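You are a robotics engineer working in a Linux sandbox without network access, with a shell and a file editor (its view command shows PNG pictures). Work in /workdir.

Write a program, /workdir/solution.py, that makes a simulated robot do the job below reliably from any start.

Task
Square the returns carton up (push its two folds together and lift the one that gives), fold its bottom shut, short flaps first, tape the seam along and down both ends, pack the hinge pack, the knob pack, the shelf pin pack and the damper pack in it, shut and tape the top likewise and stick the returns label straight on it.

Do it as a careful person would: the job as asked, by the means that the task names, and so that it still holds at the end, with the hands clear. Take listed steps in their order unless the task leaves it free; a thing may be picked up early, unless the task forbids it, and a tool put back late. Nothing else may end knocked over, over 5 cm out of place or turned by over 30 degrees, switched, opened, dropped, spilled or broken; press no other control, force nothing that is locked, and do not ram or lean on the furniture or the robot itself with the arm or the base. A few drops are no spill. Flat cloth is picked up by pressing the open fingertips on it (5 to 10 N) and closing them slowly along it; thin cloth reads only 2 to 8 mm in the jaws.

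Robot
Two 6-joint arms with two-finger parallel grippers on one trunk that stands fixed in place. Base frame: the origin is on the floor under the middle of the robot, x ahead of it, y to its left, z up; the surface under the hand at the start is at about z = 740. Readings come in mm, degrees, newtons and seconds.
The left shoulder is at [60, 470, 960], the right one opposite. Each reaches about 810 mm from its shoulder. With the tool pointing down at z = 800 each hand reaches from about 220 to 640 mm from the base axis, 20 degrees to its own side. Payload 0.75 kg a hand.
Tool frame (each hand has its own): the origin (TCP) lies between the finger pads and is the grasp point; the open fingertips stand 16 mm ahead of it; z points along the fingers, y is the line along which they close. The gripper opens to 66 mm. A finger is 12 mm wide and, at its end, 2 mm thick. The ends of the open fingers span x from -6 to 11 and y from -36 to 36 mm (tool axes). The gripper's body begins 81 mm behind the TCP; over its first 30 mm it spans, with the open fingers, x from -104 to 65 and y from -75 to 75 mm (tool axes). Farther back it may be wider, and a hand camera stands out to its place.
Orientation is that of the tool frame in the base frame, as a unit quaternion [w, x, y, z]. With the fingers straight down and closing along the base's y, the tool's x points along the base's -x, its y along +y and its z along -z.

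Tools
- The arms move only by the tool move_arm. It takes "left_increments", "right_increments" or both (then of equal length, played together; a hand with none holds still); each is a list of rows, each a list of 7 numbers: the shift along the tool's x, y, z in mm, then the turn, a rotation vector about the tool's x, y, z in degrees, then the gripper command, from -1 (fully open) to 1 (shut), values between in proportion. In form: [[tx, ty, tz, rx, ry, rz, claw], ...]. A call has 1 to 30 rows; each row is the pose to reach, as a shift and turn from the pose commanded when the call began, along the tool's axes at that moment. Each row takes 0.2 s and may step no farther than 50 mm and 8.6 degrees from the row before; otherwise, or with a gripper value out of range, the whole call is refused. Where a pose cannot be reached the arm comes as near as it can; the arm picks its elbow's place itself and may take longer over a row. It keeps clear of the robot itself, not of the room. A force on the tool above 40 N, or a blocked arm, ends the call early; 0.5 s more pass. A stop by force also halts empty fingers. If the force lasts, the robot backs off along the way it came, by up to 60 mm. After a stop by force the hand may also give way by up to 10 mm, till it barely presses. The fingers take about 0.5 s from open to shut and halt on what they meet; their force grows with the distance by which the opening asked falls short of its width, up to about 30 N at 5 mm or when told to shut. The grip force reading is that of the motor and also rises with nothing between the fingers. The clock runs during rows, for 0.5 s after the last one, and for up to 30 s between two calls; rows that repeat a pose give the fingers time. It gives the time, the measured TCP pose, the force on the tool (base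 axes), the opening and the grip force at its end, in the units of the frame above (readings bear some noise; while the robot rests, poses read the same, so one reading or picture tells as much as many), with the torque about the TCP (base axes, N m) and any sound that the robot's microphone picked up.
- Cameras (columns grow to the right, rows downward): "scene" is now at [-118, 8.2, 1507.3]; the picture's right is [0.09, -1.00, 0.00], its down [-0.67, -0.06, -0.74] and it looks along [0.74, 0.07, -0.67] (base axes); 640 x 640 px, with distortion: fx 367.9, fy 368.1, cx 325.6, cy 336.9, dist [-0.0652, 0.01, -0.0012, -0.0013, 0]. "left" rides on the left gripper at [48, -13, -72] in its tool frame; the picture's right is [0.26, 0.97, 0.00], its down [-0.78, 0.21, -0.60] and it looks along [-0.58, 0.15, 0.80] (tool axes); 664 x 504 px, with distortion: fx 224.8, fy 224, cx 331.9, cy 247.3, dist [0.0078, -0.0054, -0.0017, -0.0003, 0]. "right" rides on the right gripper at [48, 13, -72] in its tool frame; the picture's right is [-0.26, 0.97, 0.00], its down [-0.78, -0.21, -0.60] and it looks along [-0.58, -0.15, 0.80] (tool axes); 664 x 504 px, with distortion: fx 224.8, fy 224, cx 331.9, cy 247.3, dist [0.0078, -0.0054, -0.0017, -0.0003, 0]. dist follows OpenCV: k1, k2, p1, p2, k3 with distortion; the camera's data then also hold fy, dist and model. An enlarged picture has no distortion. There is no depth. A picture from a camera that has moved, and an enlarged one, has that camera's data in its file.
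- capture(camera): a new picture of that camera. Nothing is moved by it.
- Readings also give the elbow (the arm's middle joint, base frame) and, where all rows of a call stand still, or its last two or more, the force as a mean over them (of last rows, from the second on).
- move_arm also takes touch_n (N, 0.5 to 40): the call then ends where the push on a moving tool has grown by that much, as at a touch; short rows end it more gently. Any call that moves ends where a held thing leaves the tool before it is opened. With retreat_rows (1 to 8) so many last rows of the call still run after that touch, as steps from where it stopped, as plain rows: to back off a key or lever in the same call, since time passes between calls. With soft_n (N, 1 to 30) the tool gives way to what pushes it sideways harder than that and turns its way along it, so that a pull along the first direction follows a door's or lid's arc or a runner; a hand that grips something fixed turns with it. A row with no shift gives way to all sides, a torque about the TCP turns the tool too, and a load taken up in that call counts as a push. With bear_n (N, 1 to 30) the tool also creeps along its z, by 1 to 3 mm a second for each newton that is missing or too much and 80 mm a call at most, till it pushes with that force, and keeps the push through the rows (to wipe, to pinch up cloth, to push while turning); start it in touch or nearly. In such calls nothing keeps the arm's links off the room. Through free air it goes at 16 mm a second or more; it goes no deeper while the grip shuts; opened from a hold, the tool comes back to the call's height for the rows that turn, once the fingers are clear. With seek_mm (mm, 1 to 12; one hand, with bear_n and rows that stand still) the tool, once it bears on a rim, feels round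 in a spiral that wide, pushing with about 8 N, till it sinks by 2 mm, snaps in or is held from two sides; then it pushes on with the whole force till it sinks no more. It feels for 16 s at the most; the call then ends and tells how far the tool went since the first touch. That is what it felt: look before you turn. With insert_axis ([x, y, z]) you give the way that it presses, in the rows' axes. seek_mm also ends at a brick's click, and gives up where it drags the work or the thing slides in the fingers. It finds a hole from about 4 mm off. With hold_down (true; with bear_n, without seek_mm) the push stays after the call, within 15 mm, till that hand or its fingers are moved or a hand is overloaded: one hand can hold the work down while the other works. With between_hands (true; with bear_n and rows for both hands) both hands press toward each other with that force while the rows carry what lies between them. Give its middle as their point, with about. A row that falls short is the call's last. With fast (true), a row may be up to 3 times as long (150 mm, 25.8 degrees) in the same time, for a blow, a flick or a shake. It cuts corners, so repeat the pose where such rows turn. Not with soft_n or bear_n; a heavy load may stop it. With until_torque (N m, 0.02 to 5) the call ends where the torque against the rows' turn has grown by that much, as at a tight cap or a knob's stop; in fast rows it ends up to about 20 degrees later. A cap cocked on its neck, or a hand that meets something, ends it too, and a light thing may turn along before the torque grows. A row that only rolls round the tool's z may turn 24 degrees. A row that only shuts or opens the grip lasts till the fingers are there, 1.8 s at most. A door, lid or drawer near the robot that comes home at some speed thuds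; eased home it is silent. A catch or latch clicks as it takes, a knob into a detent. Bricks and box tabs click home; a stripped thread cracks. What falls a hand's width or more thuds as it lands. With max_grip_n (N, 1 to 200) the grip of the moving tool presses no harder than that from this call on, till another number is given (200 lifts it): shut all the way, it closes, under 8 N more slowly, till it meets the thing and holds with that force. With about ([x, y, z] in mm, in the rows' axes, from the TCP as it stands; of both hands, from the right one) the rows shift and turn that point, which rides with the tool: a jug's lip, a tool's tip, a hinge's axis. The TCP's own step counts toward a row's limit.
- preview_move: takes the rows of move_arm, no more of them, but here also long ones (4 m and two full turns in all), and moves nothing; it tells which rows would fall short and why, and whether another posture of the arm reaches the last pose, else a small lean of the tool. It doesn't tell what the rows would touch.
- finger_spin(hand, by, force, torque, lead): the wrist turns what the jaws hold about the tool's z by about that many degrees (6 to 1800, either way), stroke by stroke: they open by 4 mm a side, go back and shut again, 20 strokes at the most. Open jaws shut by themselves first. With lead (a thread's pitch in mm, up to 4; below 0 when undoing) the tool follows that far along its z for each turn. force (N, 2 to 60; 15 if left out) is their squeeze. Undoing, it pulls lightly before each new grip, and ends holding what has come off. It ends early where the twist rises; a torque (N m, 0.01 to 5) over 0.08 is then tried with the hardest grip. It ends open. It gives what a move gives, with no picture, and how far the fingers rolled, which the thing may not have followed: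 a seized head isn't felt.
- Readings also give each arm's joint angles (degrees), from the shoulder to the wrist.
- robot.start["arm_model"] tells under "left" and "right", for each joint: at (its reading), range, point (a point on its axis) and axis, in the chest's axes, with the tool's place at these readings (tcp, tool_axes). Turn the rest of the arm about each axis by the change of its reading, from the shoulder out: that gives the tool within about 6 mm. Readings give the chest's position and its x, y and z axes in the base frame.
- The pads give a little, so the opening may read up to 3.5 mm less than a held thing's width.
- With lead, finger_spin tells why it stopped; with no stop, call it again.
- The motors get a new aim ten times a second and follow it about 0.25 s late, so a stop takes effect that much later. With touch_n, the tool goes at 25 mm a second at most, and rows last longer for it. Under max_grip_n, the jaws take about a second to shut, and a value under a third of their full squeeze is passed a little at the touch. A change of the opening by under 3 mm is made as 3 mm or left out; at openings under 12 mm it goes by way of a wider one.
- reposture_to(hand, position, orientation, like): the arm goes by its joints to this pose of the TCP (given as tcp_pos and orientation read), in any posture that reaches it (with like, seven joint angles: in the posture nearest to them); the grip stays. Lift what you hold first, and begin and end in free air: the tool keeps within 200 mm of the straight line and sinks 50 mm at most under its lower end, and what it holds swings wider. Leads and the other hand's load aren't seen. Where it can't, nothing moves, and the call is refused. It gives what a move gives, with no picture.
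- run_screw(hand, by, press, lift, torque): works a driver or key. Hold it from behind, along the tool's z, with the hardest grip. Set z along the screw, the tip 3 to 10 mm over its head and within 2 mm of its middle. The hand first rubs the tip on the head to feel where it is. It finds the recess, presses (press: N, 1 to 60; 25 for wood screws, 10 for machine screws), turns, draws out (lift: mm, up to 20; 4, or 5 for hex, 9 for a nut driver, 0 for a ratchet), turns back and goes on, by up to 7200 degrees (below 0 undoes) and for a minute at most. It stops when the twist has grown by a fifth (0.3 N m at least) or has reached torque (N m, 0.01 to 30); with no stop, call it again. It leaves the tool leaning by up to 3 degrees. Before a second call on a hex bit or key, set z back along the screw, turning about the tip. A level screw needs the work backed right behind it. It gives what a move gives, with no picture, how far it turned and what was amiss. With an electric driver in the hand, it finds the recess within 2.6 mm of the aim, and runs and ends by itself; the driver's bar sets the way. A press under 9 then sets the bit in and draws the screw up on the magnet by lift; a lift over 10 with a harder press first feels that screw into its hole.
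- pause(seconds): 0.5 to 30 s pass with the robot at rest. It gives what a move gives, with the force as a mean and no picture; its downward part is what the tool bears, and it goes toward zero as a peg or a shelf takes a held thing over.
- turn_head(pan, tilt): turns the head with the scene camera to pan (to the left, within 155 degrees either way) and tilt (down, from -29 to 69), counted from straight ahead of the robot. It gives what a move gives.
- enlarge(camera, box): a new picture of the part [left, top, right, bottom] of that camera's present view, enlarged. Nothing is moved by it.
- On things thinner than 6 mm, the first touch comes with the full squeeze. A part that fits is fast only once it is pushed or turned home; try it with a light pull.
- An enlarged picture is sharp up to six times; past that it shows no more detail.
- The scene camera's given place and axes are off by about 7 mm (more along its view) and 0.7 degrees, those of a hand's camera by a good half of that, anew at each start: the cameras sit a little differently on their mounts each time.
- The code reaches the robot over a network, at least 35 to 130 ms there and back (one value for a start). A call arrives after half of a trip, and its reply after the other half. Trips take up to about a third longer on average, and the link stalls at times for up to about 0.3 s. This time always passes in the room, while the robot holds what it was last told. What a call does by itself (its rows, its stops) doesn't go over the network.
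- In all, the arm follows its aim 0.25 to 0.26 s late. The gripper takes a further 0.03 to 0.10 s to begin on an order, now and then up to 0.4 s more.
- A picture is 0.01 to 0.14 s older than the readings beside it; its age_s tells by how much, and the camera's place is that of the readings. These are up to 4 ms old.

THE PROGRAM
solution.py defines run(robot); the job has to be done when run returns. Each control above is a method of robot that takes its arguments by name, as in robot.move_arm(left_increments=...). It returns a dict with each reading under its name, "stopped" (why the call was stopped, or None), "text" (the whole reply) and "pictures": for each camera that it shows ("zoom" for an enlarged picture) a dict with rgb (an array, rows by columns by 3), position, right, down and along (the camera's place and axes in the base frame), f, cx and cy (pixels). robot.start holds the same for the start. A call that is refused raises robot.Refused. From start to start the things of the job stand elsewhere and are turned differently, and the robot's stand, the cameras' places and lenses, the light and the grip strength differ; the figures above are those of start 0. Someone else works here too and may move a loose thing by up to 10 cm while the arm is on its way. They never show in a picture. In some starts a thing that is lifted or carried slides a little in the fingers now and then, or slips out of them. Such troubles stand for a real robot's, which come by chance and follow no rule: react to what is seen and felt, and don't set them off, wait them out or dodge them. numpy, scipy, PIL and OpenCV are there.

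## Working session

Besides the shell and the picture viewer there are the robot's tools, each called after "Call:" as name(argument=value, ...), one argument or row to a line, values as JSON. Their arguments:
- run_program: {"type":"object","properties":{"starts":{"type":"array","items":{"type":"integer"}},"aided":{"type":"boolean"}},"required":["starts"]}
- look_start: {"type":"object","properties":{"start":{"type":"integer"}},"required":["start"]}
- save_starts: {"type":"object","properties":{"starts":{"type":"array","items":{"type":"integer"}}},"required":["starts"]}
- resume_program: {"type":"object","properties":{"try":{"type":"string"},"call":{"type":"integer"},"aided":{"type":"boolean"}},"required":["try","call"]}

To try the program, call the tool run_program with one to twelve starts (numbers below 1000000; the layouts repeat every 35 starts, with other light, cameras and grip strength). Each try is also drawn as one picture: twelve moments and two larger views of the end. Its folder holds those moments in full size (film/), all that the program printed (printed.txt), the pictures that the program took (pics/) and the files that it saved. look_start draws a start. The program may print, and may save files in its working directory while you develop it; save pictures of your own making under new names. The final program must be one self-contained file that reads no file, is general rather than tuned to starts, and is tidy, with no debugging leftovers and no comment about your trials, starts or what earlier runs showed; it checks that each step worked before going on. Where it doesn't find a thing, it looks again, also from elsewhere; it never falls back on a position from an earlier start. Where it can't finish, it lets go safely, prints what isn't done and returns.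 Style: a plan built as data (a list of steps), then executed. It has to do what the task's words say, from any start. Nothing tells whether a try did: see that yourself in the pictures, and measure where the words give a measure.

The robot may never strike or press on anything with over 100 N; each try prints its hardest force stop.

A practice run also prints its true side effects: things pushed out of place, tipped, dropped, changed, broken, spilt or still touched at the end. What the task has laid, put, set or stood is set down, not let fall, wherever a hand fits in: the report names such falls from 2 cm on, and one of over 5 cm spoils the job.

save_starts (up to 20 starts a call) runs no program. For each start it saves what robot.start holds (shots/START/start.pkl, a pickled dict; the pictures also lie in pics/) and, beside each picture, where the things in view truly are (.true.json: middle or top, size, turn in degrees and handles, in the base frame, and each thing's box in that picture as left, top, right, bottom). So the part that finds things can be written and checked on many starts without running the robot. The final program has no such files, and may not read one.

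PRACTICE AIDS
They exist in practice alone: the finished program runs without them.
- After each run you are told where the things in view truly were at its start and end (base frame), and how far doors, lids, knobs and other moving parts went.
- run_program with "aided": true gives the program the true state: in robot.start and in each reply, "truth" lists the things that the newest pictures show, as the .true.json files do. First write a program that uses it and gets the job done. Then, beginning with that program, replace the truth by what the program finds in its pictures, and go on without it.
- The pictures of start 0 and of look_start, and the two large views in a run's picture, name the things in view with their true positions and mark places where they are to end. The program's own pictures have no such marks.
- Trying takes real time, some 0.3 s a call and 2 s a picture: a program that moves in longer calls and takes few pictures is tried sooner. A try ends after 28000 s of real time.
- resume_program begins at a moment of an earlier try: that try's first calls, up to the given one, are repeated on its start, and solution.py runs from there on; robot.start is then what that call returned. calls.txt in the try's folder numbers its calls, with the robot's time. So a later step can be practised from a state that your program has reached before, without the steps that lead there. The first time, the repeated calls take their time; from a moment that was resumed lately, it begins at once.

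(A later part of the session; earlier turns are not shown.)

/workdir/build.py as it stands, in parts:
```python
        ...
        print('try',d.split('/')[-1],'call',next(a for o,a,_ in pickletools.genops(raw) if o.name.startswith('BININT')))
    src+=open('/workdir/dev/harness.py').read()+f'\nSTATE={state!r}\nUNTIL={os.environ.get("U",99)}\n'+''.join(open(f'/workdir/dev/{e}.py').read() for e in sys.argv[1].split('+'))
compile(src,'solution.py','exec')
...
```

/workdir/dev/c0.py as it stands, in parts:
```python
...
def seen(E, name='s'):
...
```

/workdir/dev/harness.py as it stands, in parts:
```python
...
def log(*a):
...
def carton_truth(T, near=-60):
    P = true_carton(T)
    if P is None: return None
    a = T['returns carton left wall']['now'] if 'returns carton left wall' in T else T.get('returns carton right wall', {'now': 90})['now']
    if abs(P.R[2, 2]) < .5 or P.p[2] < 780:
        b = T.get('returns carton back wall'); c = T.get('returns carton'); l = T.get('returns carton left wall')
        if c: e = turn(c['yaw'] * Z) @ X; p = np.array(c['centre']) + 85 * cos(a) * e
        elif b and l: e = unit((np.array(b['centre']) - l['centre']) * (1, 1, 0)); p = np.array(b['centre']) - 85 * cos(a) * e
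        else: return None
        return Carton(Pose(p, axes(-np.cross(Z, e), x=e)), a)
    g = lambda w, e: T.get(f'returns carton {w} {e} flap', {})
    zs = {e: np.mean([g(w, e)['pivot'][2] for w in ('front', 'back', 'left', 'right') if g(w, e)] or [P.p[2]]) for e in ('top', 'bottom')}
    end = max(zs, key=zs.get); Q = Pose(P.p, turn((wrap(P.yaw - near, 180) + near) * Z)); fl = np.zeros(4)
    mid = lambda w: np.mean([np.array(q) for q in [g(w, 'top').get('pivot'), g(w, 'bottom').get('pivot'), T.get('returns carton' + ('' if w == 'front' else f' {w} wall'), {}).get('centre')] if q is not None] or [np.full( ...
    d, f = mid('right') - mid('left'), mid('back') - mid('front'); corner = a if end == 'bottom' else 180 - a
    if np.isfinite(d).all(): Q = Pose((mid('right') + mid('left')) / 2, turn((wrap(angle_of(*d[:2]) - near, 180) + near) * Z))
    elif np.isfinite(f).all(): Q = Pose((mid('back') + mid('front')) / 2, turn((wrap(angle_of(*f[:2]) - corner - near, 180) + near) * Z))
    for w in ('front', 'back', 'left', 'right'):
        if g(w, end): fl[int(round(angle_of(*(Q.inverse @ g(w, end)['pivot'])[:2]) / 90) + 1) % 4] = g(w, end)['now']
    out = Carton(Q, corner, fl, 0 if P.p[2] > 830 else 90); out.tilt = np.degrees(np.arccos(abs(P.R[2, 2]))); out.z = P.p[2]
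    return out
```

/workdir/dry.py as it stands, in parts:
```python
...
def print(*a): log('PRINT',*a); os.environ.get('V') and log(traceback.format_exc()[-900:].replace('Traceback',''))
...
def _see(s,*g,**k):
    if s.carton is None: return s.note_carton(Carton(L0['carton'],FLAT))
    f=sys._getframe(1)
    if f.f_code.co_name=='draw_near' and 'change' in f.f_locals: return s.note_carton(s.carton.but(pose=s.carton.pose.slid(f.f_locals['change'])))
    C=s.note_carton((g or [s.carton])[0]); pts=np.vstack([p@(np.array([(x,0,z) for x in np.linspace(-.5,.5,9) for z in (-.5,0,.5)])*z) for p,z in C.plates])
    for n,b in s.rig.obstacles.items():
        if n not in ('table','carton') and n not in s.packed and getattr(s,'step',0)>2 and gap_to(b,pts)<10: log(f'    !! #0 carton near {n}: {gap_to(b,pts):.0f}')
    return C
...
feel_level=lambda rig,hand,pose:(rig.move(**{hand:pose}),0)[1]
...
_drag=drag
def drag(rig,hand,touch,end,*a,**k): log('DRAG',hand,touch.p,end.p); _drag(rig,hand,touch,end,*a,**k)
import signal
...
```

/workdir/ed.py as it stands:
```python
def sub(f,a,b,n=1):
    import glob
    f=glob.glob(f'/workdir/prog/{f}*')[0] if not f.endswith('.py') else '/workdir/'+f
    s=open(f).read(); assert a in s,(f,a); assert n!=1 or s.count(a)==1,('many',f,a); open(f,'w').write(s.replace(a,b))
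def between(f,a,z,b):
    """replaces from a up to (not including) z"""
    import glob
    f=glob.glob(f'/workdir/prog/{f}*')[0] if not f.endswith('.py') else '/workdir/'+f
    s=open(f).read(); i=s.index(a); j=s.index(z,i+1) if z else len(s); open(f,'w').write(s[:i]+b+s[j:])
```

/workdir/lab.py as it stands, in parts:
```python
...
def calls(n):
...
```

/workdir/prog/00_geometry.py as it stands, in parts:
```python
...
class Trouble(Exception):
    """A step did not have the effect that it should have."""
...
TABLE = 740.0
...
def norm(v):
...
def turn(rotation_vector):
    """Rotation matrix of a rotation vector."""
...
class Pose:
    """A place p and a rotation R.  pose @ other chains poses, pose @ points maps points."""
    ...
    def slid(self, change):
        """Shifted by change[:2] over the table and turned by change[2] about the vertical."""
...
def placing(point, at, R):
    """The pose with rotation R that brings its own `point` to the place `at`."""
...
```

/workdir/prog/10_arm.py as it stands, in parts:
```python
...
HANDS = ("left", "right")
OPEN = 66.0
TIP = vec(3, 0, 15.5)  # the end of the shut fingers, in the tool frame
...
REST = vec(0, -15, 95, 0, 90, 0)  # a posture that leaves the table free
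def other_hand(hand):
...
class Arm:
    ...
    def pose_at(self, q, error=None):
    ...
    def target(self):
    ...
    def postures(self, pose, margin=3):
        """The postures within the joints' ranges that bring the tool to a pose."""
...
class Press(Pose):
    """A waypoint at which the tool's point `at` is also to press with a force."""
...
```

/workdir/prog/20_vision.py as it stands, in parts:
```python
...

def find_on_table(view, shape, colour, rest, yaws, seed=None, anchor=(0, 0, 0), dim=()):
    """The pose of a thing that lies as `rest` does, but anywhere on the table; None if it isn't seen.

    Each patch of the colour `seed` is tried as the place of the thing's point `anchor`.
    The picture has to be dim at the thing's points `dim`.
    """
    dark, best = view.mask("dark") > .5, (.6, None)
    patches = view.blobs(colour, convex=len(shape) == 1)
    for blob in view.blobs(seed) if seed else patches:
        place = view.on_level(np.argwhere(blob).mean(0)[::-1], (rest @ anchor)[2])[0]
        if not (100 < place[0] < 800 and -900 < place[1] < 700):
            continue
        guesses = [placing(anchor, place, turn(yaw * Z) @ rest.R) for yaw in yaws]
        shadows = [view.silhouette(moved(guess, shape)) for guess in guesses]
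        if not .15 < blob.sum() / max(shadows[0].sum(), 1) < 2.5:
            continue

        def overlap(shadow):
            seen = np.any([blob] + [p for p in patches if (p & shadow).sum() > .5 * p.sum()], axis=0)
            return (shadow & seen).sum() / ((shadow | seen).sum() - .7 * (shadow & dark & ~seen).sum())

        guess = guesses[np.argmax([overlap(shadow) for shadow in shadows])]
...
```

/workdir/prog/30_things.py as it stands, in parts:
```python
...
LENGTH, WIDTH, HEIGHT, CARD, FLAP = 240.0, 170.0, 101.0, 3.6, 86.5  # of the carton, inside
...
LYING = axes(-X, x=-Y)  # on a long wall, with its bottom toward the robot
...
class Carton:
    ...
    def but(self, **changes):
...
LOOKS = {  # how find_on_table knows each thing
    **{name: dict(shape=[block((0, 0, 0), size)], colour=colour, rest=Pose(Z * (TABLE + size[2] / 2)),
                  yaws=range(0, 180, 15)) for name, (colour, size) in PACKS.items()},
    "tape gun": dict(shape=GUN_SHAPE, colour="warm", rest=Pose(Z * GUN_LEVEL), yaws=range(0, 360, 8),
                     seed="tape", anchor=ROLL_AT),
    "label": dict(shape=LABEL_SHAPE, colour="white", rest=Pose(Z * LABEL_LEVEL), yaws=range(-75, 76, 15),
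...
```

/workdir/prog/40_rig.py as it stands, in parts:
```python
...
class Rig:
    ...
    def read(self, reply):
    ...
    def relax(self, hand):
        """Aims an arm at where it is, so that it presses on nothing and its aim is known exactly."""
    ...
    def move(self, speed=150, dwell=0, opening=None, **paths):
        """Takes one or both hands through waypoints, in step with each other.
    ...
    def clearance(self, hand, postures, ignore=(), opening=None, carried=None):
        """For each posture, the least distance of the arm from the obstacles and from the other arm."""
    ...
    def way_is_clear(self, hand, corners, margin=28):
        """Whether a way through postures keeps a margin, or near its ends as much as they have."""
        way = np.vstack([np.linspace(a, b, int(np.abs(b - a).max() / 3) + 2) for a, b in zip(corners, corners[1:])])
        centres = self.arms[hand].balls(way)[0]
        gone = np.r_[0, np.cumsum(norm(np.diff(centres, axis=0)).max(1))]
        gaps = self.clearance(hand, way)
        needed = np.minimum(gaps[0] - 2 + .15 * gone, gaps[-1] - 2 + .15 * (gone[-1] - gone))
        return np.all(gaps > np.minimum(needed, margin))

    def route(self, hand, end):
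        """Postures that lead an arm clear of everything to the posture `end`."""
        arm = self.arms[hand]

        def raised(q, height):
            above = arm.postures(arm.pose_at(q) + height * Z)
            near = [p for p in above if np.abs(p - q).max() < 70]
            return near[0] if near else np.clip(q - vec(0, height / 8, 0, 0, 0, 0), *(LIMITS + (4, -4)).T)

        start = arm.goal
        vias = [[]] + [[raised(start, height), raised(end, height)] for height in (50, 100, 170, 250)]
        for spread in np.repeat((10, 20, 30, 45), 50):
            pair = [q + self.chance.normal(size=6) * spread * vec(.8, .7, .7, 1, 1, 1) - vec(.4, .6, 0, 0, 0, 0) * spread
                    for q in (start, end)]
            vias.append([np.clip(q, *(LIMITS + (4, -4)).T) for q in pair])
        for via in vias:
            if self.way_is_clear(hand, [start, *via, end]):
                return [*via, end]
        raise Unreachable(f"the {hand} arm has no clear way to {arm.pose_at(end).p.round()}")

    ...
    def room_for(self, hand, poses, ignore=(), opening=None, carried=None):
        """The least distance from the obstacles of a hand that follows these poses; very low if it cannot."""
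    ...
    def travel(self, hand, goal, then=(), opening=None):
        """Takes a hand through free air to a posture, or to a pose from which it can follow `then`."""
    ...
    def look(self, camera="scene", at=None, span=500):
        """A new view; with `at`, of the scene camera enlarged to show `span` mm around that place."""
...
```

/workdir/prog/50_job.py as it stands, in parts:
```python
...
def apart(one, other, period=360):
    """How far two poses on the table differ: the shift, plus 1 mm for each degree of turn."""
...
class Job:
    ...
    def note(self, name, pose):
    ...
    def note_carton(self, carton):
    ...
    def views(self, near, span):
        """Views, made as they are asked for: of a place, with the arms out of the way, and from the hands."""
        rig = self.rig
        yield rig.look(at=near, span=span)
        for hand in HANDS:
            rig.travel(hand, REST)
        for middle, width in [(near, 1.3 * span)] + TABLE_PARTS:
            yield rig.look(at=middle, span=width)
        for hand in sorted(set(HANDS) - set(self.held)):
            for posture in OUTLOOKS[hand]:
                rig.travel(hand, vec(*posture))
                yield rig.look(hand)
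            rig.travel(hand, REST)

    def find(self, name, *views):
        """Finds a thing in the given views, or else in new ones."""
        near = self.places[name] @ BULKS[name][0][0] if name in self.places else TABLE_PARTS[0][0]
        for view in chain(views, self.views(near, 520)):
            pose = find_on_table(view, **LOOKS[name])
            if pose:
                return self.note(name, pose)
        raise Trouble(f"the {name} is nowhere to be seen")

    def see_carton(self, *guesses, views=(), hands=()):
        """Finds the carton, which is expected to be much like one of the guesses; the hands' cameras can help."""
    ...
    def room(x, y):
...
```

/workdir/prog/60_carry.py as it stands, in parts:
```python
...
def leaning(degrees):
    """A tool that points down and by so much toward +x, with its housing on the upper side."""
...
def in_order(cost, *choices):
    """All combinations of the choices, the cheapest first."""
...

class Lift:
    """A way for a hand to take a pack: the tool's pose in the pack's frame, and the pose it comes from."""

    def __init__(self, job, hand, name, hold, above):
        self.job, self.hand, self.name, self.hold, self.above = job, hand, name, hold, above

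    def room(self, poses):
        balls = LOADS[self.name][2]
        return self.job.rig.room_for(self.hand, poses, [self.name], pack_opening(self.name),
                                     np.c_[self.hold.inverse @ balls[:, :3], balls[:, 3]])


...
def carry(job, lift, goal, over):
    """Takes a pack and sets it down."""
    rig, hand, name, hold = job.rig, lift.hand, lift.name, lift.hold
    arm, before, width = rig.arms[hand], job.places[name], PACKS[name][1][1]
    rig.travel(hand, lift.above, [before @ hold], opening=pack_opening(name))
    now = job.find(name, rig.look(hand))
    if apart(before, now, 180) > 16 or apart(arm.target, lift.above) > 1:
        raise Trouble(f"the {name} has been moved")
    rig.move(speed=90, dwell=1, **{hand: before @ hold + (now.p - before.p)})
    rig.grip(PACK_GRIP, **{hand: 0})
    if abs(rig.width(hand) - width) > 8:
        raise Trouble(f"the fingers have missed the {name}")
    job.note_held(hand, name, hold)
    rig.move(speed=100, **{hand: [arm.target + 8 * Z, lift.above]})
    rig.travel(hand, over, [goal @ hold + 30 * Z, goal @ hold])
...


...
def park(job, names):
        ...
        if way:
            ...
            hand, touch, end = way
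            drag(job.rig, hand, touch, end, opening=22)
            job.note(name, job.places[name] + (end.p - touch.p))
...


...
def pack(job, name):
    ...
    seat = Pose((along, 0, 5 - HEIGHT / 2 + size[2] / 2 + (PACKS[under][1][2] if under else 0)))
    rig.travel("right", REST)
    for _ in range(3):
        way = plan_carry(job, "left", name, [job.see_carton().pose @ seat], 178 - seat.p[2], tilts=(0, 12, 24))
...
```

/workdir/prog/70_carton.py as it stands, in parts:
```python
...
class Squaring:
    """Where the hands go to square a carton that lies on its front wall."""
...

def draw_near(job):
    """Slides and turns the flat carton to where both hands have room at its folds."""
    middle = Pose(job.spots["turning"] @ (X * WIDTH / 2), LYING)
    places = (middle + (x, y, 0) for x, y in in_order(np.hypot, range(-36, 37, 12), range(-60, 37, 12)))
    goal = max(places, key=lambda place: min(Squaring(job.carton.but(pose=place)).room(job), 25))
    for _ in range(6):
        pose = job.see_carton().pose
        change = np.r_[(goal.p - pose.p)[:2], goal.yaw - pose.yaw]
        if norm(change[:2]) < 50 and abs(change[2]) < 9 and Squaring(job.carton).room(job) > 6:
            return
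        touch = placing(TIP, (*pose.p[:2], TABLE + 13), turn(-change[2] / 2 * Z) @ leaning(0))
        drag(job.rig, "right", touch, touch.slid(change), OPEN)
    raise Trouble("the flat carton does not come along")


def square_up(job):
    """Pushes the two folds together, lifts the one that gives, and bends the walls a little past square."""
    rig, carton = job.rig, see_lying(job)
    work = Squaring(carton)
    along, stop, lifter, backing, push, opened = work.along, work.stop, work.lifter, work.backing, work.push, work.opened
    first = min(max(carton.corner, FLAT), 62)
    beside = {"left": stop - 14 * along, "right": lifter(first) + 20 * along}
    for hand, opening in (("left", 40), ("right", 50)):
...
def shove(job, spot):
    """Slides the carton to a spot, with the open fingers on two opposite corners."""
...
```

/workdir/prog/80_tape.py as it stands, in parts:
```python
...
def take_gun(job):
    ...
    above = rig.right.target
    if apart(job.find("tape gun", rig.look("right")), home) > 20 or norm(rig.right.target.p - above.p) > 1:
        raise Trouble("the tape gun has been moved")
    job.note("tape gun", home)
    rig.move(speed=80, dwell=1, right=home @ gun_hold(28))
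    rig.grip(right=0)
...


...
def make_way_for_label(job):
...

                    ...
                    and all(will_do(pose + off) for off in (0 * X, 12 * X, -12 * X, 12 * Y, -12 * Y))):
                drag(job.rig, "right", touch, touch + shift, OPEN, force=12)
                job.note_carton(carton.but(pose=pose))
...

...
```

View /workdir/my/m.png

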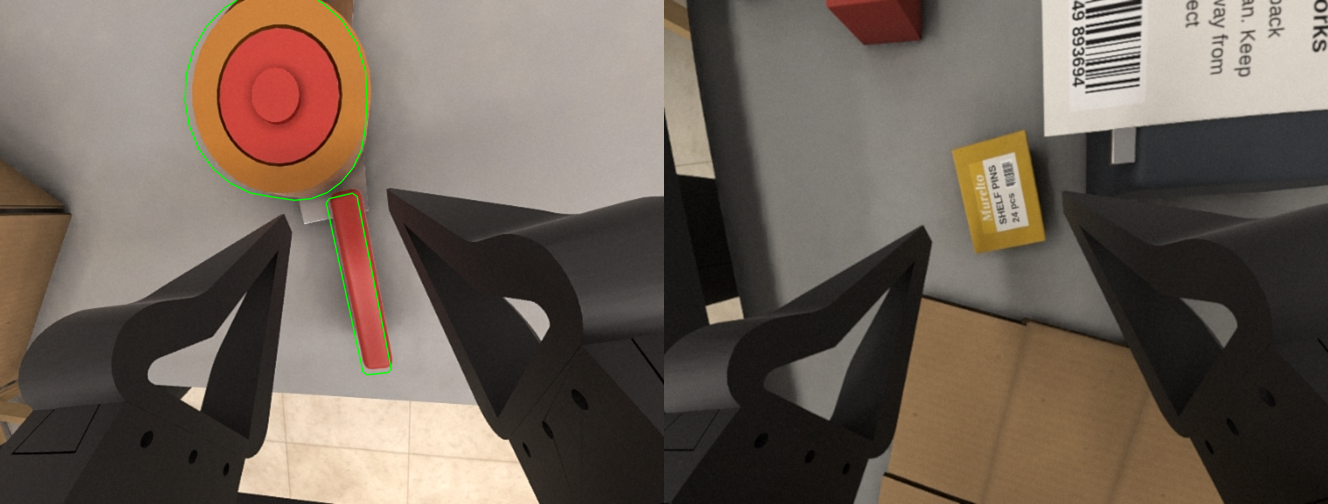

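```bash
cd /workdir && cat >> lab.py <<'E'
def show(run,a,b,hands=HANDS):
    for n,name,k,r in calls(run):
        if a<=n<=b and 'left_tcp_pos' in r and name not in('capture','enlarge'):
            print(n,name[:4],f"t{r['t']:.1f}",max([len(v) for v in k.values() if isinstance(v,list)]+[0]),*[f"{h[0]}{np.round(r[h+'_tcp_pos']).astype(int)} F{np.round(r[h+'_ft_force']).astype(int)} w{r[h+'_gripper_width']} g{r[h+'_grip_force']}" for h in ([hands] if isinstance(hands,str) else hands)],(r['stopped'] or '')[:70],r.get('heard',''))
E
python3 - <<'E'
exec(open('/workdir/lab.py').read())
show((57,23),51,58,'right'); show((57,23),43,48,'left'); show((57,5),65,72)
E
```

```text
51 move t125.8 21 r[415   3 817] F[-6 -6  1] w63.0 g0.2  
53 move t127.8 7 r[415   3 757] F[-5 -5  3] w63.0 g0.0  
54 move t129.8 3 r[416   5 758] F[-2 -3  2] w44.0 g13.4  
55 move t132.1 5 r[416   5 823] F[-3 -2  1] w16.8 g0.1 stopped in row 5 (right hand): the held thing left the tool; the comma 
56 repo t132.9 7 r[417   6 824] F[-2 -3  0] w0.0 g5.0  
57 repo t133.6 7 r[417   6 823] F[-3 -3 -2] w0.0 g4.9  
58 move t137.0 14 r[417   6 824] F[ 3  2 -1] w0.0 g4.9  
43 move t106.6 7 l[326  35 769] F[1 0 3] w65.9 g0.0  
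44 move t108.3 3 l[326  36 768] F[-1  4  4] w54.1 g14.3  
45 move t109.9 5 l[326  32 829] F[ 0 -1 -5] w54.2 g13.9  
46 move t115.0 22 l[302 301 832] F[ 4 -2 -3] w54.1 g13.6  
47 move t116.7 6 l[302 302 773] F[0 0 4] w54.1 g13.7  
48 move t118.1 3 l[302 302 773] F[0 0 1] w65.9 g0.0  
65 move t151.0 4 l[389 296 840] F[ 3 -3 -4] w66.0 g0.0 r[581 -19 784] F[-5 -3  5] w21.0 g0.1  
66 move t155.8 21 l[389 296 840] F[ 3 -3 -4] w66.0 g0.1 r[401 112 788] F[ 1 -8 14] w20.4 g0.1  
67 move t156.8 7 l[389 296 840] F[ 3 -3 -3] w66.0 g0.1 r[401 113 788] F[ 1 -5 12] w20.4 g0.2  
70 move t158.7 6 l[389 269 906] F[ 1  0 -3] w66.0 g0.1 r[400 113 788] F[ 2 -6 13] w20.4 g0.0  
71 move t163.0 19 l[ 367  472 1130] F[5 0 4] w66.0 g0.1 r[399 114 788] F[ 1 -6 10] w20.4 g0.1  
72 move t168.8 26 l[ 367  471 1130] F[ 4 -1  2] w66.0 g0.0 r[ 371 -457 1120] F[5 1 2] w21.0 g0.1  
```

```bash
cd /workdir && python3 - <<'E'
from ed import *
between('60','def drag(','class Lift','''def drag(rig, opening, force=7, **ways):
    """Slides a thing over the table under the fingertips of one or both hands; each goes from one pose to another."""
    for hand in sorted(set(HANDS) - set(ways)):
        rig.travel(hand, REST)
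    slides, exits = {}, {}
    for hand, (touch, end) in ways.items():
        rig.travel(hand, touch + 50 * Z, [touch, end], opening=opening)
        rig.move(**{hand: touch + 10 * Z})
        level = feel_level(rig, hand, touch) * Z
        pull = force * (.4 * (end.p - touch.p) / max(norm(end.p - touch.p), 20) - Z)
        slides[hand], exits[hand] = [Press(touch + level, -force * Z), Press(end + level, pull)], [end + level, end + 60 * Z]
    rig.move(speed=70, **slides)
    rig.move(speed=100, **exits)


''')
sub('60','drag(job.rig, hand, touch, end, opening=22)','drag(job.rig, 22, **{hand: (touch, end)})')
sub('60','    rig.travel(hand, lift.above, [before','    rig.travel(other_hand(hand), REST)\n    rig.travel(hand, lift.above, [before')
sub('60','    rig.travel("right", REST)\n    for _ in range(3):','    for _ in range(3):')
sub('80','drag(job.rig, "right", touch, touch + shift, OPEN, force=12)','drag(job.rig, OPEN, 12, right=(touch, touch + shift))')
between('70','def draw_near','def square_up','''def draw_near(job):
    """Slides and turns the flat carton to where both hands have room at its folds; the left hand helps if it can."""
    def touch(pose, along, lean):
        return placing(TIP, (*(pose @ (along * X))[:2], TABLE + 10 + along / 50 + lean / 12), turn(-1.5 * lean * Z) @ leaning(lean))

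    middle = Pose(job.spots["turning"] @ (X * WIDTH / 2), LYING)
    places = (middle + (x, y, 0) for x, y in in_order(np.hypot, range(-48, 37, 12), range(-60, 37, 12)))
    goal = max(places, key=lambda place: min(Squaring(job.carton.but(pose=place)).room(job), 25))
    for _ in range(5):
        pose = job.see_carton().pose
        askew = abs(pose.yaw - goal.yaw) > 6
        if not askew and apart(pose, goal) < (50 if Squaring(job.carton).room(job) > 10 else 18):
            return
        left = [touch(place, -140, 40) for place in (pose, goal)]
        if askew and job.rig.room_for("left", [left[0] + 50 * Z, *left], ["carton", "table"], 30) > 5:
            drag(job.rig, 30, left=left, right=[touch(place, 140, 0) for place in (pose, goal)])
        else:
            drag(job.rig, OPEN, right=[touch(place, 0, 0) + 3 * Z for place in (pose, goal)])
    raise Trouble("the flat carton does not come along")


''')
sub('20','anchor=(0, 0, 0), dim=()):','anchor=(0, 0, 0), dim=(), last=None):')
sub('20','''    The picture has to be dim at the thing's points `dim`.''','''    The picture has to be dim at the thing's points `dim`.  `last` is where it was last seen.''')
sub('20','rest.R) for yaw in yaws]\n','rest.R) for yaw in yaws] + [last] * bool(last)\n')
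sub('50','find_on_table(view, **LOOKS[name])','find_on_table(view, **LOOKS[name], last=self.places.get(name))')
sub('80','''    if apart(job.find("tape gun", rig.look("right")), home) > 20 or norm(rig.right.target.p - above.p) > 1:
        raise Trouble("the tape gun has been moved")
    job.note("tape gun", home)
''','''    if apart(job.find("tape gun", rig.look("right")), home) > 20 or apart(rig.right.target, above) > 1:
        raise Trouble("the tape gun has been moved")
    home = job.places["tape gun"]
''')
sub('90','''    for hand in HANDS:
        rig.travel(hand, REST)


def closing''','''    for hand in HANDS:
        rig.travel(hand, REST)
        rig.relax(hand)


def closing''')
sub('dev/harness.py',"np.arccos(abs(P.R[2, 2]))","np.arccos(min(1, abs(P.R[2, 2])))")
sub('dev/harness.py',"T.get('returns carton right wall', {'now': 90})['now']","T.get('returns carton right wall', {'now': 180 - T.get('returns carton back wall', {'now': 90})['now']})['now']")
sub('dry.py',"if f.f_code.co_name=='draw_near' and 'change' in f.f_locals: return s.note_carton(s.carton.but(pose=s.carton.pose.slid(f.f_locals['change'])))","if f.f_code.co_name=='draw_near' and 'left' in f.f_locals: g=[s.carton.but(pose=Pose(f.f_locals['goal'].p,(f.f_locals['goal'] if TWO else s.carton.pose).R))]")
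sub('dry.py',"def drag(rig,hand,touch,end,*a,**k): log('DRAG',hand,touch.p,end.p); _drag(rig,hand,touch,end,*a,**k)","def drag(rig,*a,**k): globals()['TWO']=len(k)>1; log('DRAG',*[(h,w[0].p,w[1].p) for h,w in k.items()]); _drag(rig,*a,**k)")
E
python3 dry.py 4 5 11 23; python3 build.py p
```

```text
4 c6d1 END #318 t976
5 c8d4 PRINT turn the top's seam toward the tape gun: the right arm has no clear way to [ 303. -192.  823.]
11 c7d4 END #347 t1059
23 c7d2 4:L label-6.0; 21:L label-4.0; END #342 t1059
```

```bash
cd /workdir && cat > /tmp/t5.py <<'E'
exec(open('/workdir/lab.py').read())
import sys
class FakeView: pass
n,job=pickle.load(open('/tmp/dry5/mark_21.pkl','rb')); rig=RIG=job.rig; JOB=job
job.see_carton=lambda *a,**k: job.carton
rig.grip=lambda *a,**k:0
def mv(speed=0,opening=None,**k):
    for h,p in k.items(): rig.arms[h].goal=p[-1]
rig.move=mv
_r=rig.route
def route(hand,end):
    a=rig.arms[hand]; print(hand,a.goal,end,[(n,rig.clearance(hand,np.array([a.goal,end]),[k for k in [*rig.obstacles,*HANDS] if k!=n]).round()) for n in ('carton','stand',other_hand(hand))]); return _r(hand,end)
rig.route=route
for a in rig.arms.values(): a.opening=66
shove(job,'taping')
E
python3 /tmp/t5.py 2>&1 | grep -v '^  '
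```

```text
left [ 28.5  21.5  96.7  55.9  49.7 -94.6] [  20.    54.6   73.4 -113.8  -80.6   53.6] [('carton', array([37., 17.])), ('stand', array([206., 179.])), ('right', array([257., 304.]))]
right [  26.8    4.4  119.4   63.6   55.3 -106. ] [ 35.1  24.  150.4 -27.5 -60.8   4.4] [('carton', array([36., 17.])), ('stand', array([166.,  29.])), ('left', array([304., 322.]))]
Traceback (most recent call last):
sol.Unreachable: the right arm has no clear way to [ 303. -192.  823.]
```

```bash
cd /workdir && python3 - <<'E'
from ed import *
sub('40','''        def raised(q, height):
            above = arm.postures(arm.pose_at(q) + height * Z)
''','''        def raised(q, height, back):
            pose = arm.pose_at(q)
            above = arm.postures(pose + height * (Z - back * pose.R[:, 2]))
''')
sub('40','''        vias = [[]] + [[raised(start, height), raised(end, height)] for height in (50, 100, 170, 250)]
''','''        vias = [[]] + [[raised(start, height, first), raised(end, height, last)]
                       for height, first, last in product((50, 100, 170, 250), (0, .4), (0, .4))]
''')
sub('40','np.repeat((10, 20, 30, 45), 50)','np.repeat((10, 20, 30, 45), 100)')
sub('40','gaps[0] - 2 + .15 * gone, gaps[-1] - 2 + .15 *','gaps[0] - 2 + .1 * gone, gaps[-1] - 2 + .1 *')
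E
python3 dry.py 5 2; python3 build.py p
```

```text
5 c8d4 END #363 t1111
2 c7d1 21:L label0.0; END #333 t1044
```

Call:
run_program(
  starts=[0,4,9,12,23,5],
  aided=true,
)

```text
start 0: the program ran to its end; ended at 1075 s after 455 calls; force stops 0; side effects: returns label is still touched; picture: runs/058_start0/film.png
truly, at the start (base frame, mm): returns carton middle [450.0, -65.0, 742.0], turned -90.0 degrees; hinge pack middle [348.0, 120.0, 759.0], turned -171.0 degrees; returns carton inside top [405.0, -65.0, 828.0], turned -90.0 degrees; knob pack middle [331.0, 227.0, 758.0], turned 142.0 degrees; shelf pin pack middle [495.0, 147.0, 755.0], turned -100.0 degrees; damper pack middle [528.0, 309.0, 756.0], turned 36.0 degrees; returns label middle [595.0, 180.0, 815.0], turned -90.0 degrees; returns carton front bottom flap middle [356.0, -65.0, 742.0], turned to 0.0 degrees (shut 90.0, open 0.0); returns carton left bottom flap middle [360.0, -30.0, 749.0], turned to 0.0 degrees (shut 90.0, open 0.0); returns carton back bottom flap middle [356.0, -235.0, 752.0], turned to 0.0 degrees (shut 90.0, open 0.0); label feeder middle [621.0, 180.0, 777.0], turned -90.0 degrees; returns carton left wall middle [450.0, -30.0, 749.0], turned to 2.0 degrees (shut 90.0, open 0.0); returns carton back wall middle [450.0, -235.0, 752.0], turned to 178.0 degrees (shut 90.0, open 0.0); returns carton left top flap middle [540.0, -30.0, 749.0], turned to 0.0 degrees (shut 90.0, open 0.0); returns carton front top flap middle [544.0, -65.0, 742.0], turned to 0.0 degrees (shut 90.0, open 0.0); returns carton back top flap middle [544.0, -235.0, 752.0], turned to 0.0 degrees (shut 90.0, open 0.0)
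truly, at the end (base frame, mm): returns carton middle [449.0, -65.0, 792.0], turned -33.0 degrees; returns label middle [377.0, 475.0, 1059.0], turned 178.0 degrees; red tape gun middle [486.0, -525.0, 769.0], turned 11.0 degrees; returns carton back top flap middle [383.0, -177.0, 843.0], turned to 90.2 degrees (shut 90.0, open 0.0); returns carton right top flap middle [469.0, -184.0, 839.0], turned to 90.0 degrees (shut 90.0, open 0.0); returns carton back wall middle [359.0, -214.0, 792.0], turned to 92.3 degrees (shut 90.0, open 0.0); returns carton right wall middle [506.0, -206.0, 792.0], turned to 87.7 degrees (shut 90.0, open 0.0)
truly, parts that move: returns carton front bottom flap turns from 90 (shut) to 0 (open) degrees: 0 at the start, -1.4 to 90.3 on the way, 90 at the end; returns carton left bottom flap turns from 90 (shut) to 0 (open) degrees: 0 at the start, 0 to 103.4 on the way, 89.7 at the end; returns carton back bottom flap turns from 90 (shut) to 0 (open) degrees: 0 at the start, -1.5 to 90.3 on the way, 90 at the end; returns carton left wall turns from 90 (shut) to 0 (open) degrees: 2 at the start, 2 to 117.5 on the way, 87.7 at the end; returns carton back wall turns from 90 (shut) to 0 (open) degrees: 178 at the start, 62.5 to 178 on the way, 92.3 at the end; returns carton left top flap turns from 90 (shut) to 0 (open) degrees: 0 at the start, 0 to 104.3 on the way, 90 at the end; returns carton front top flap turns from 90 (shut) to 0 (open) degrees: 0 at the start, 0 to 90.3 on the way, 90.3 at the end; returns carton back top flap turns from 90 (shut) to 0 (open) degrees: 0 at the start, -1.6 to 90.3 on the way, 90.2 at the end
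stick the label on: the label is not in the fingers
stick the label on: the label is nowhere to be seen
stick the label on: the label is nowhere to be seen

start 4: the program ran to its end; ended at 979 s after 413 calls; force stops 0; side effects: none; picture: runs/058_start4/film.png
truly, at the start (base frame, mm): returns carton middle [398.0, -188.0, 742.0], turned -62.0 degrees; hinge pack middle [335.0, 48.0, 759.0], turned -98.0 degrees; returns carton inside top [359.0, -209.0, 828.0], turned -62.0 degrees; knob pack middle [408.0, 293.0, 758.0], turned 26.0 degrees; shelf pin pack middle [337.0, 160.0, 755.0], turned 142.0 degrees; damper pack middle [439.0, 63.0, 756.0], turned 120.0 degrees; returns label middle [584.0, 176.0, 815.0], turned -85.0 degrees; returns carton left wall middle [382.0, -157.0, 749.0], turned to 2.0 degrees (shut 90.0, open 0.0); returns carton left bottom flap middle [302.0, -199.0, 749.0], turned to 0.0 degrees (shut 90.0, open 0.0); returns carton front bottom flap middle [315.0, -232.0, 742.0], turned to 0.0 degrees (shut 90.0, open 0.0); returns carton left top flap middle [462.0, -116.0, 749.0], turned to 0.0 degrees (shut 90.0, open 0.0); returns carton front top flap middle [482.0, -145.0, 742.0], turned to 0.0 degrees (shut 90.0, open 0.0); returns carton back wall middle [477.0, -339.0, 752.0], turned to 178.0 degrees (shut 90.0, open 0.0); returns carton back bottom flap middle [394.0, -382.0, 752.0], turned to 0.0 degrees (shut 90.0, open 0.0); returns carton back top flap middle [560.0, -295.0, 752.0], turned to 0.0 degrees (shut 90.0, open 0.0); label feeder middle [609.0, 178.0, 777.0], turned -85.0 degrees
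truly, at the end (base frame, mm): returns carton middle [447.0, -68.0, 792.0], turned -34.0 degrees; returns label middle [584.0, 176.0, 815.0], turned -85.0 degrees; red tape gun middle [493.0, -573.0, 769.0], turned 11.0 degrees; returns carton back top flap middle [379.0, -179.0, 843.0], turned to 90.2 degrees (shut 90.0, open 0.0); returns carton right top flap middle [465.0, -187.0, 839.0], turned to 90.0 degrees (shut 90.0, open 0.0); returns carton back wall middle [355.0, -215.0, 792.0], turned to 92.3 degrees (shut 90.0, open 0.0); returns carton right wall middle [502.0, -210.0, 792.0], turned to 87.7 degrees (shut 90.0, open 0.0)
truly, parts that move: returns carton left wall turns from 90 (shut) to 0 (open) degrees: 2 at the start, 2 to 119.7 on the way, 87.7 at the end; returns carton left bottom flap turns from 90 (shut) to 0 (open) degrees: 0 at the start, 0 to 103.3 on the way, 89.7 at the end; returns carton front bottom flap turns from 90 (shut) to 0 (open) degrees: 0 at the start, -1.5 to 90.3 on the way, 90 at the end; returns carton left top flap turns from 90 (shut) to 0 (open) degrees: 0 at the start, 0 to 104.8 on the way, 90 at the end; returns carton front top flap turns from 90 (shut) to 0 (open) degrees: 0 at the start, 0 to 90.3 on the way, 90.3 at the end; returns carton back wall turns from 90 (shut) to 0 (open) degrees: 178 at the start, 60.3 to 178 on the way, 92.3 at the end; returns carton back bottom flap turns from 90 (shut) to 0 (open) degrees: 0 at the start, -1.4 to 90.3 on the way, 90 at the end; returns carton back top flap turns from 90 (shut) to 0 (open) degrees: 0 at the start, -1.8 to 90.3 on the way, 90.2 at the end
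tape the top: the tape does not cover the near end
tape the top: the right hand cannot work at [ 605. -576.  763.]
tape the top: the right hand cannot work at [ 605. -577.  763.]

start 9: the program ran to its end; ended at 1117 s after 467 calls; force stops 0; side effects: none; picture: runs/058_start9/film.png
truly, at the start (base frame, mm): hinge pack middle [273.0, 87.0, 759.0], turned -94.0 degrees; returns carton inside top [385.0, -50.0, 828.0], turned -107.0 degrees; knob pack middle [321.0, 217.0, 758.0], turned 163.0 degrees; shelf pin pack middle [447.0, 145.0, 755.0], turned -165.0 degrees; damper pack middle [484.0, 280.0, 756.0], turned 73.0 degrees; returns label middle [606.0, 58.0, 815.0], turned -73.0 degrees; returns carton back bottom flap middle [288.0, -198.0, 752.0], turned to 0.0 degrees (shut 90.0, open 0.0); returns carton front bottom flap middle [337.0, -36.0, 742.0], turned to 0.0 degrees (shut 90.0, open 0.0); returns carton left bottom flap middle [351.0, -3.0, 749.0], turned to 0.0 degrees (shut 90.0, open 0.0); returns carton back wall middle [378.0, -226.0, 752.0], turned to 178.0 degrees (shut 90.0, open 0.0); returns carton left wall middle [437.0, -29.0, 749.0], turned to 2.0 degrees (shut 90.0, open 0.0); returns carton back top flap middle [468.0, -253.0, 752.0], turned to 0.0 degrees (shut 90.0, open 0.0); returns carton front top flap middle [517.0, -90.0, 742.0], turned to 0.0 degrees (shut 90.0, open 0.0); returns carton left top flap middle [523.0, -56.0, 749.0], turned to 0.0 degrees (shut 90.0, open 0.0); label feeder middle [631.0, 66.0, 777.0], turned -73.0 degrees
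truly, at the end (base frame, mm): returns carton middle [446.0, -70.0, 792.0], turned -34.0 degrees; returns label middle [606.0, 58.0, 815.0], turned -73.0 degrees; red tape gun middle [450.0, -573.0, 769.0], turned 12.0 degrees; returns carton back top flap middle [378.0, -181.0, 843.0], turned to 90.2 degrees (shut 90.0, open 0.0); returns carton right top flap middle [464.0, -189.0, 839.0], turned to 90.0 degrees (shut 90.0, open 0.0); returns carton back wall middle [353.0, -217.0, 792.0], turned to 92.3 degrees (shut 90.0, open 0.0); returns carton right wall middle [500.0, -212.0, 792.0], turned to 87.7 degrees (shut 90.0, open 0.0)
truly, parts that move: returns carton back bottom flap turns from 90 (shut) to 0 (open) degrees: 0 at the start, -1.4 to 90.3 on the way, 90 at the end; returns carton front bottom flap turns from 90 (shut) to 0 (open) degrees: 0 at the start, -1.3 to 90.3 on the way, 90 at the end; returns carton left bottom flap turns from 90 (shut) to 0 (open) degrees: 0 at the start, 0 to 104.2 on the way, 89.7 at the end; returns carton back wall turns from 90 (shut) to 0 (open) degrees: 178 at the start, 61.5 to 178 on the way, 92.3 at the end; returns carton left wall turns from 90 (shut) to 0 (open) degrees: 2 at the start, 2 to 118.5 on the way, 87.7 at the end; returns carton back top flap turns from 90 (shut) to 0 (open) degrees: 0 at the start, -1.6 to 90.3 on the way, 90.2 at the end; returns carton front top flap turns from 90 (shut) to 0 (open) degrees: 0 at the start, 0 to 90.3 on the way, 90.3 at the end; returns carton left top flap turns from 90 (shut) to 0 (open) degrees: 0 at the start, 0 to 104.3 on the way, 90 at the end
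tape the top: the tape does not cover the seam
tape the top: the tape does not cover the seam
tape the top: the right hand cannot work at [ 569. -577.  763.]

start 12: the program ran to its end; ended at 500 s after 216 calls; force stops 0; side effects: none; picture: runs/058_start12/film.png
truly, at the start (base frame, mm): returns carton middle [400.0, -165.0, 742.0], turned -90.0 degrees; hinge pack middle [295.0, 40.0, 759.0], turned -91.0 degrees; returns carton inside top [355.0, -165.0, 828.0], turned -90.0 degrees; knob pack middle [351.0, 221.0, 758.0], turned 0.0 degrees; shelf pin pack middle [591.0, -42.0, 755.0], turned 61.0 degrees; damper pack middle [476.0, 210.0, 756.0], turned 116.0 degrees; returns label middle [545.0, 80.0, 815.0], turned -90.0 degrees; returns carton left wall middle [400.0, -130.0, 749.0], turned to 2.0 degrees (shut 90.0, open 0.0); returns carton left bottom flap middle [310.0, -130.0, 749.0], turned to 0.0 degrees (shut 90.0, open 0.0); returns carton front bottom flap middle [306.0, -165.0, 742.0], turned to 0.0 degrees (shut 90.0, open 0.0); returns carton left top flap middle [490.0, -130.0, 749.0], turned to 0.0 degrees (shut 90.0, open 0.0); returns carton front top flap middle [494.0, -165.0, 742.0], turned to 0.0 degrees (shut 90.0, open 0.0); returns carton back wall middle [400.0, -335.0, 752.0], turned to 178.0 degrees (shut 90.0, open 0.0); label feeder middle [571.0, 80.0, 777.0], turned -90.0 degrees; returns carton back bottom flap middle [306.0, -335.0, 752.0], turned to 0.0 degrees (shut 90.0, open 0.0); returns carton back top flap middle [494.0, -335.0, 752.0], turned to 0.0 degrees (shut 90.0, open 0.0)
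truly, at the end (base frame, mm): returns carton middle [344.0, -208.0, 876.0], turned -33.0 degrees; hinge pack middle [296.0, 304.0, 759.0], turned -179.0 degrees; returns carton inside top [392.0, -136.0, 921.0], turned -33.0 degrees; knob pack middle [351.0, 221.0, 758.0], turned 0.0 degrees; shelf pin pack middle [402.0, 305.0, 755.0], turned -89.0 degrees; damper pack middle [476.0, 210.0, 756.0], turned 116.0 degrees; returns label middle [545.0, 80.0, 815.0], turned -90.0 degrees; returns carton front bottom flap middle [363.0, -180.0, 954.0], turned to 51.9 degrees (shut 90.0, open 0.0); returns carton right bottom flap middle [461.0, -179.0, 924.0], turned to 88.9 degrees (shut 90.0, open 0.0); returns carton right wall middle [496.0, -204.0, 876.0], turned to 87.7 degrees (shut 90.0, open 0.0); red tape gun middle [424.0, -626.0, 769.0], turned 10.0 degrees; returns carton back bottom flap middle [426.0, -95.0, 954.0], turned to 51.9 degrees (shut 90.0, open 0.0); returns carton left bottom flap middle [328.0, -96.0, 924.0], turned to 88.9 degrees (shut 90.0, open 0.0); returns carton front top flap middle [344.0, -208.0, 783.0], turned to 0.2 degrees (shut 90.0, open 0.0); returns carton right top flap middle [496.0, -204.0, 787.0], turned to -0.0 degrees (shut 90.0, open 0.0)
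truly, parts that move: returns carton left wall turns from 90 (shut) to 0 (open) degrees: 2 at the start, 2 to 119.7 on the way, 87.7 at the end; returns carton left bottom flap turns from 90 (shut) to 0 (open) degrees: 0 at the start, 0 to 103 on the way, 88.9 at the end; returns carton front bottom flap turns from 90 (shut) to 0 (open) degrees: 0 at the start, -1.2 to 90.3 on the way, 51.9 at the end; returns carton left top flap turns from 90 (shut) to 0 (open) degrees: 0 at the start, 0 to 0 on the way, -0 at the end; returns carton front top flap turns from 90 (shut) to 0 (open) degrees: 0 at the start, 0 to 2.1 on the way, 0.2 at the end; returns carton back wall turns from 90 (shut) to 0 (open) degrees: 178 at the start, 60.3 to 178 on the way, 92.3 at the end; returns carton back bottom flap turns from 90 (shut) to 0 (open) degrees: 0 at the start, -1 to 90.3 on the way, 51.9 at the end; returns carton back top flap turns from 90 (shut) to 0 (open) degrees: 0 at the start, 0 to 2.4 on the way, 0.5 at the end
make room for the carton: a move ended early (stopped in row 5 (right hand): the held thing left the tool; the commanded pose is now the measured one)
make room for the carton: the shelf pin pack has been moved
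tape the bottom: the tape gun has been moved
tape the bottom: the tape gun has been moved
tape the bottom: the tape gun has been moved

start 23: the program ran to its end; ended at 1159 s after 490 calls; force stops 0; side effects: returns label is still touched; picture: runs/058_start23/film.png
truly, at the start (base frame, mm): returns carton middle [443.0, -195.0, 742.0], turned -105.0 degrees; hinge pack middle [326.0, 31.0, 759.0], turned -101.0 degrees; returns carton inside top [400.0, -183.0, 828.0], turned -105.0 degrees; knob pack middle [254.0, 218.0, 758.0], turned 4.0 degrees; shelf pin pack middle [414.0, 26.0, 755.0], turned 99.0 degrees; damper pack middle [342.0, 176.0, 756.0], turned -94.0 degrees; returns label middle [495.0, 80.0, 815.0], turned -90.0 degrees; returns carton front bottom flap middle [352.0, -170.0, 742.0], turned to 0.0 degrees (shut 90.0, open 0.0); returns carton left bottom flap middle [365.0, -137.0, 749.0], turned to 0.0 degrees (shut 90.0, open 0.0); returns carton left wall middle [452.0, -161.0, 749.0], turned to 2.0 degrees (shut 90.0, open 0.0); returns carton back bottom flap middle [307.0, -334.0, 752.0], turned to 0.0 degrees (shut 90.0, open 0.0); returns carton back wall middle [398.0, -359.0, 752.0], turned to 178.0 degrees (shut 90.0, open 0.0); label feeder middle [521.0, 80.0, 777.0], turned -90.0 degrees; returns carton left top flap middle [539.0, -185.0, 749.0], turned to 0.0 degrees (shut 90.0, open 0.0); returns carton front top flap middle [533.0, -219.0, 742.0], turned to 0.0 degrees (shut 90.0, open 0.0); returns carton back top flap middle [488.0, -383.0, 752.0], turned to 0.0 degrees (shut 90.0, open 0.0)
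truly, at the end (base frame, mm): returns carton middle [423.0, -68.0, 792.0], turned -35.0 degrees; returns label middle [374.0, 471.0, 1063.0], turned 174.0 degrees; red tape gun middle [388.0, -621.0, 769.0], turned 10.0 degrees; returns carton back top flap middle [353.0, -178.0, 843.0], turned to 90.2 degrees (shut 90.0, open 0.0); returns carton right top flap middle [439.0, -187.0, 839.0], turned to 90.0 degrees (shut 90.0, open 0.0); returns carton back wall middle [328.0, -214.0, 792.0], turned to 92.3 degrees (shut 90.0, open 0.0); returns carton right wall middle [475.0, -211.0, 792.0], turned to 87.7 degrees (shut 90.0, open 0.0)
truly, parts that move: returns carton front bottom flap turns from 90 (shut) to 0 (open) degrees: 0 at the start, -1.5 to 90.3 on the way, 90 at the end; returns carton left bottom flap turns from 90 (shut) to 0 (open) degrees: 0 at the start, 0 to 103.5 on the way, 89.7 at the end; returns carton left wall turns from 90 (shut) to 0 (open) degrees: 2 at the start, 2 to 117.2 on the way, 87.7 at the end; returns carton back bottom flap turns from 90 (shut) to 0 (open) degrees: 0 at the start, -1.5 to 90.3 on the way, 90 at the end; returns carton back wall turns from 90 (shut) to 0 (open) degrees: 178 at the start, 62.8 to 178 on the way, 92.3 at the end; returns carton left top flap turns from 90 (shut) to 0 (open) degrees: 0 at the start, 0 to 104.7 on the way, 90 at the end; returns carton front top flap turns from 90 (shut) to 0 (open) degrees: 0 at the start, 0 to 90.3 on the way, 90.3 at the end; returns carton back top flap turns from 90 (shut) to 0 (open) degrees: 0 at the start, -2.1 to 90.3 on the way, 90.2 at the end
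make room for the carton: a move ended early (stopped in row 5 (right hand): the held thing left the tool; the commanded pose is now the measured one)
stick the label on: the label is not in the fingers
stick the label on: the label is nowhere to be seen
stick the label on: the label is nowhere to be seen

start 5: the program ran to its end; ended at 542 s after 238 calls; force stops 0; side effects: none; picture: runs/058_start5/film.png
truly, at the start (base frame, mm): hinge pack middle [401.0, -61.0, 759.0], turned -106.0 degrees; returns carton inside top [378.0, -280.0, 828.0], turned -61.0 degrees; knob pack middle [385.0, 107.0, 758.0], turned 51.0 degrees; shelf pin pack middle [579.0, -103.0, 755.0], turned -94.0 degrees; damper pack middle [585.0, -16.0, 756.0], turned -90.0 degrees; returns label middle [665.0, -126.0, 815.0], turned -84.0 degrees; returns carton back bottom flap middle [417.0, -453.0, 752.0], turned to 0.0 degrees (shut 90.0, open 0.0); returns carton back wall middle [499.0, -408.0, 752.0], turned to 178.0 degrees (shut 90.0, open 0.0); returns carton front bottom flap middle [335.0, -304.0, 742.0], turned to 0.0 degrees (shut 90.0, open 0.0); returns carton left bottom flap middle [321.0, -271.0, 749.0], turned to 0.0 degrees (shut 90.0, open 0.0); returns carton left wall middle [400.0, -228.0, 749.0], turned to 2.0 degrees (shut 90.0, open 0.0); returns carton back top flap middle [581.0, -362.0, 752.0], turned to 0.0 degrees (shut 90.0, open 0.0); returns carton front top flap middle [499.0, -214.0, 742.0], turned to 0.0 degrees (shut 90.0, open 0.0); returns carton left top flap middle [479.0, -185.0, 749.0], turned to 0.0 degrees (shut 90.0, open 0.0); red tape gun middle [474.0, -726.0, 769.0], turned 10.0 degrees
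truly, at the end (base frame, mm): returns carton middle [341.0, -210.0, 876.0], turned -34.0 degrees; hinge pack middle [379.0, 301.0, 759.0], turned 90.0 degrees; returns carton inside top [390.0, -138.0, 921.0], turned -34.0 degrees; knob pack middle [290.0, 303.0, 758.0], turned -89.0 degrees; shelf pin pack middle [290.0, 215.0, 755.0], turned 91.0 degrees; damper pack middle [469.0, 304.0, 756.0], turned 91.0 degrees; returns label middle [665.0, -126.0, 815.0], turned -84.0 degrees; returns carton front bottom flap middle [361.0, -182.0, 954.0], turned to 52.0 degrees (shut 90.0, open 0.0); returns carton right bottom flap middle [459.0, -183.0, 924.0], turned to 88.9 degrees (shut 90.0, open 0.0); returns carton right wall middle [494.0, -209.0, 876.0], turned to 87.7 degrees (shut 90.0, open 0.0); returns carton back bottom flap middle [426.0, -99.0, 954.0], turned to 51.9 degrees (shut 90.0, open 0.0); returns carton left bottom flap middle [327.0, -97.0, 924.0], turned to 88.9 degrees (shut 90.0, open 0.0); returns carton front top flap middle [342.0, -210.0, 783.0], turned to 0.2 degrees (shut 90.0, open 0.0); returns carton right top flap middle [494.0, -209.0, 787.0], turned to -0.0 degrees (shut 90.0, open 0.0)
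truly, parts that move: returns carton back bottom flap turns from 90 (shut) to 0 (open) degrees: 0 at the start, -1.5 to 90.3 on the way, 51.9 at the end; returns carton back wall turns from 90 (shut) to 0 (open) degrees: 178 at the start, 61.1 to 178 on the way, 92.3 at the end; returns carton front bottom flap turns from 90 (shut) to 0 (open) degrees: 0 at the start, -1.5 to 90.3 on the way, 52 at the end; returns carton left bottom flap turns from 90 (shut) to 0 (open) degrees: 0 at the start, 0 to 103.4 on the way, 88.9 at the end; returns carton left wall turns from 90 (shut) to 0 (open) degrees: 2 at the start, 2 to 118.9 on the way, 87.7 at the end; returns carton back top flap turns from 90 (shut) to 0 (open) degrees: 0 at the start, 0 to 1.7 on the way, 0.2 at the end; returns carton front top flap turns from 90 (shut) to 0 (open) degrees: 0 at the start, 0 to 1.1 on the way, 0.2 at the end; returns carton left top flap turns from 90 (shut) to 0 (open) degrees: 0 at the start, 0 to 0 on the way, -0 at the end
tape the bottom: the tape gun has been moved
tape the bottom: the tape gun has been moved
tape the bottom: the tape gun has been moved
```

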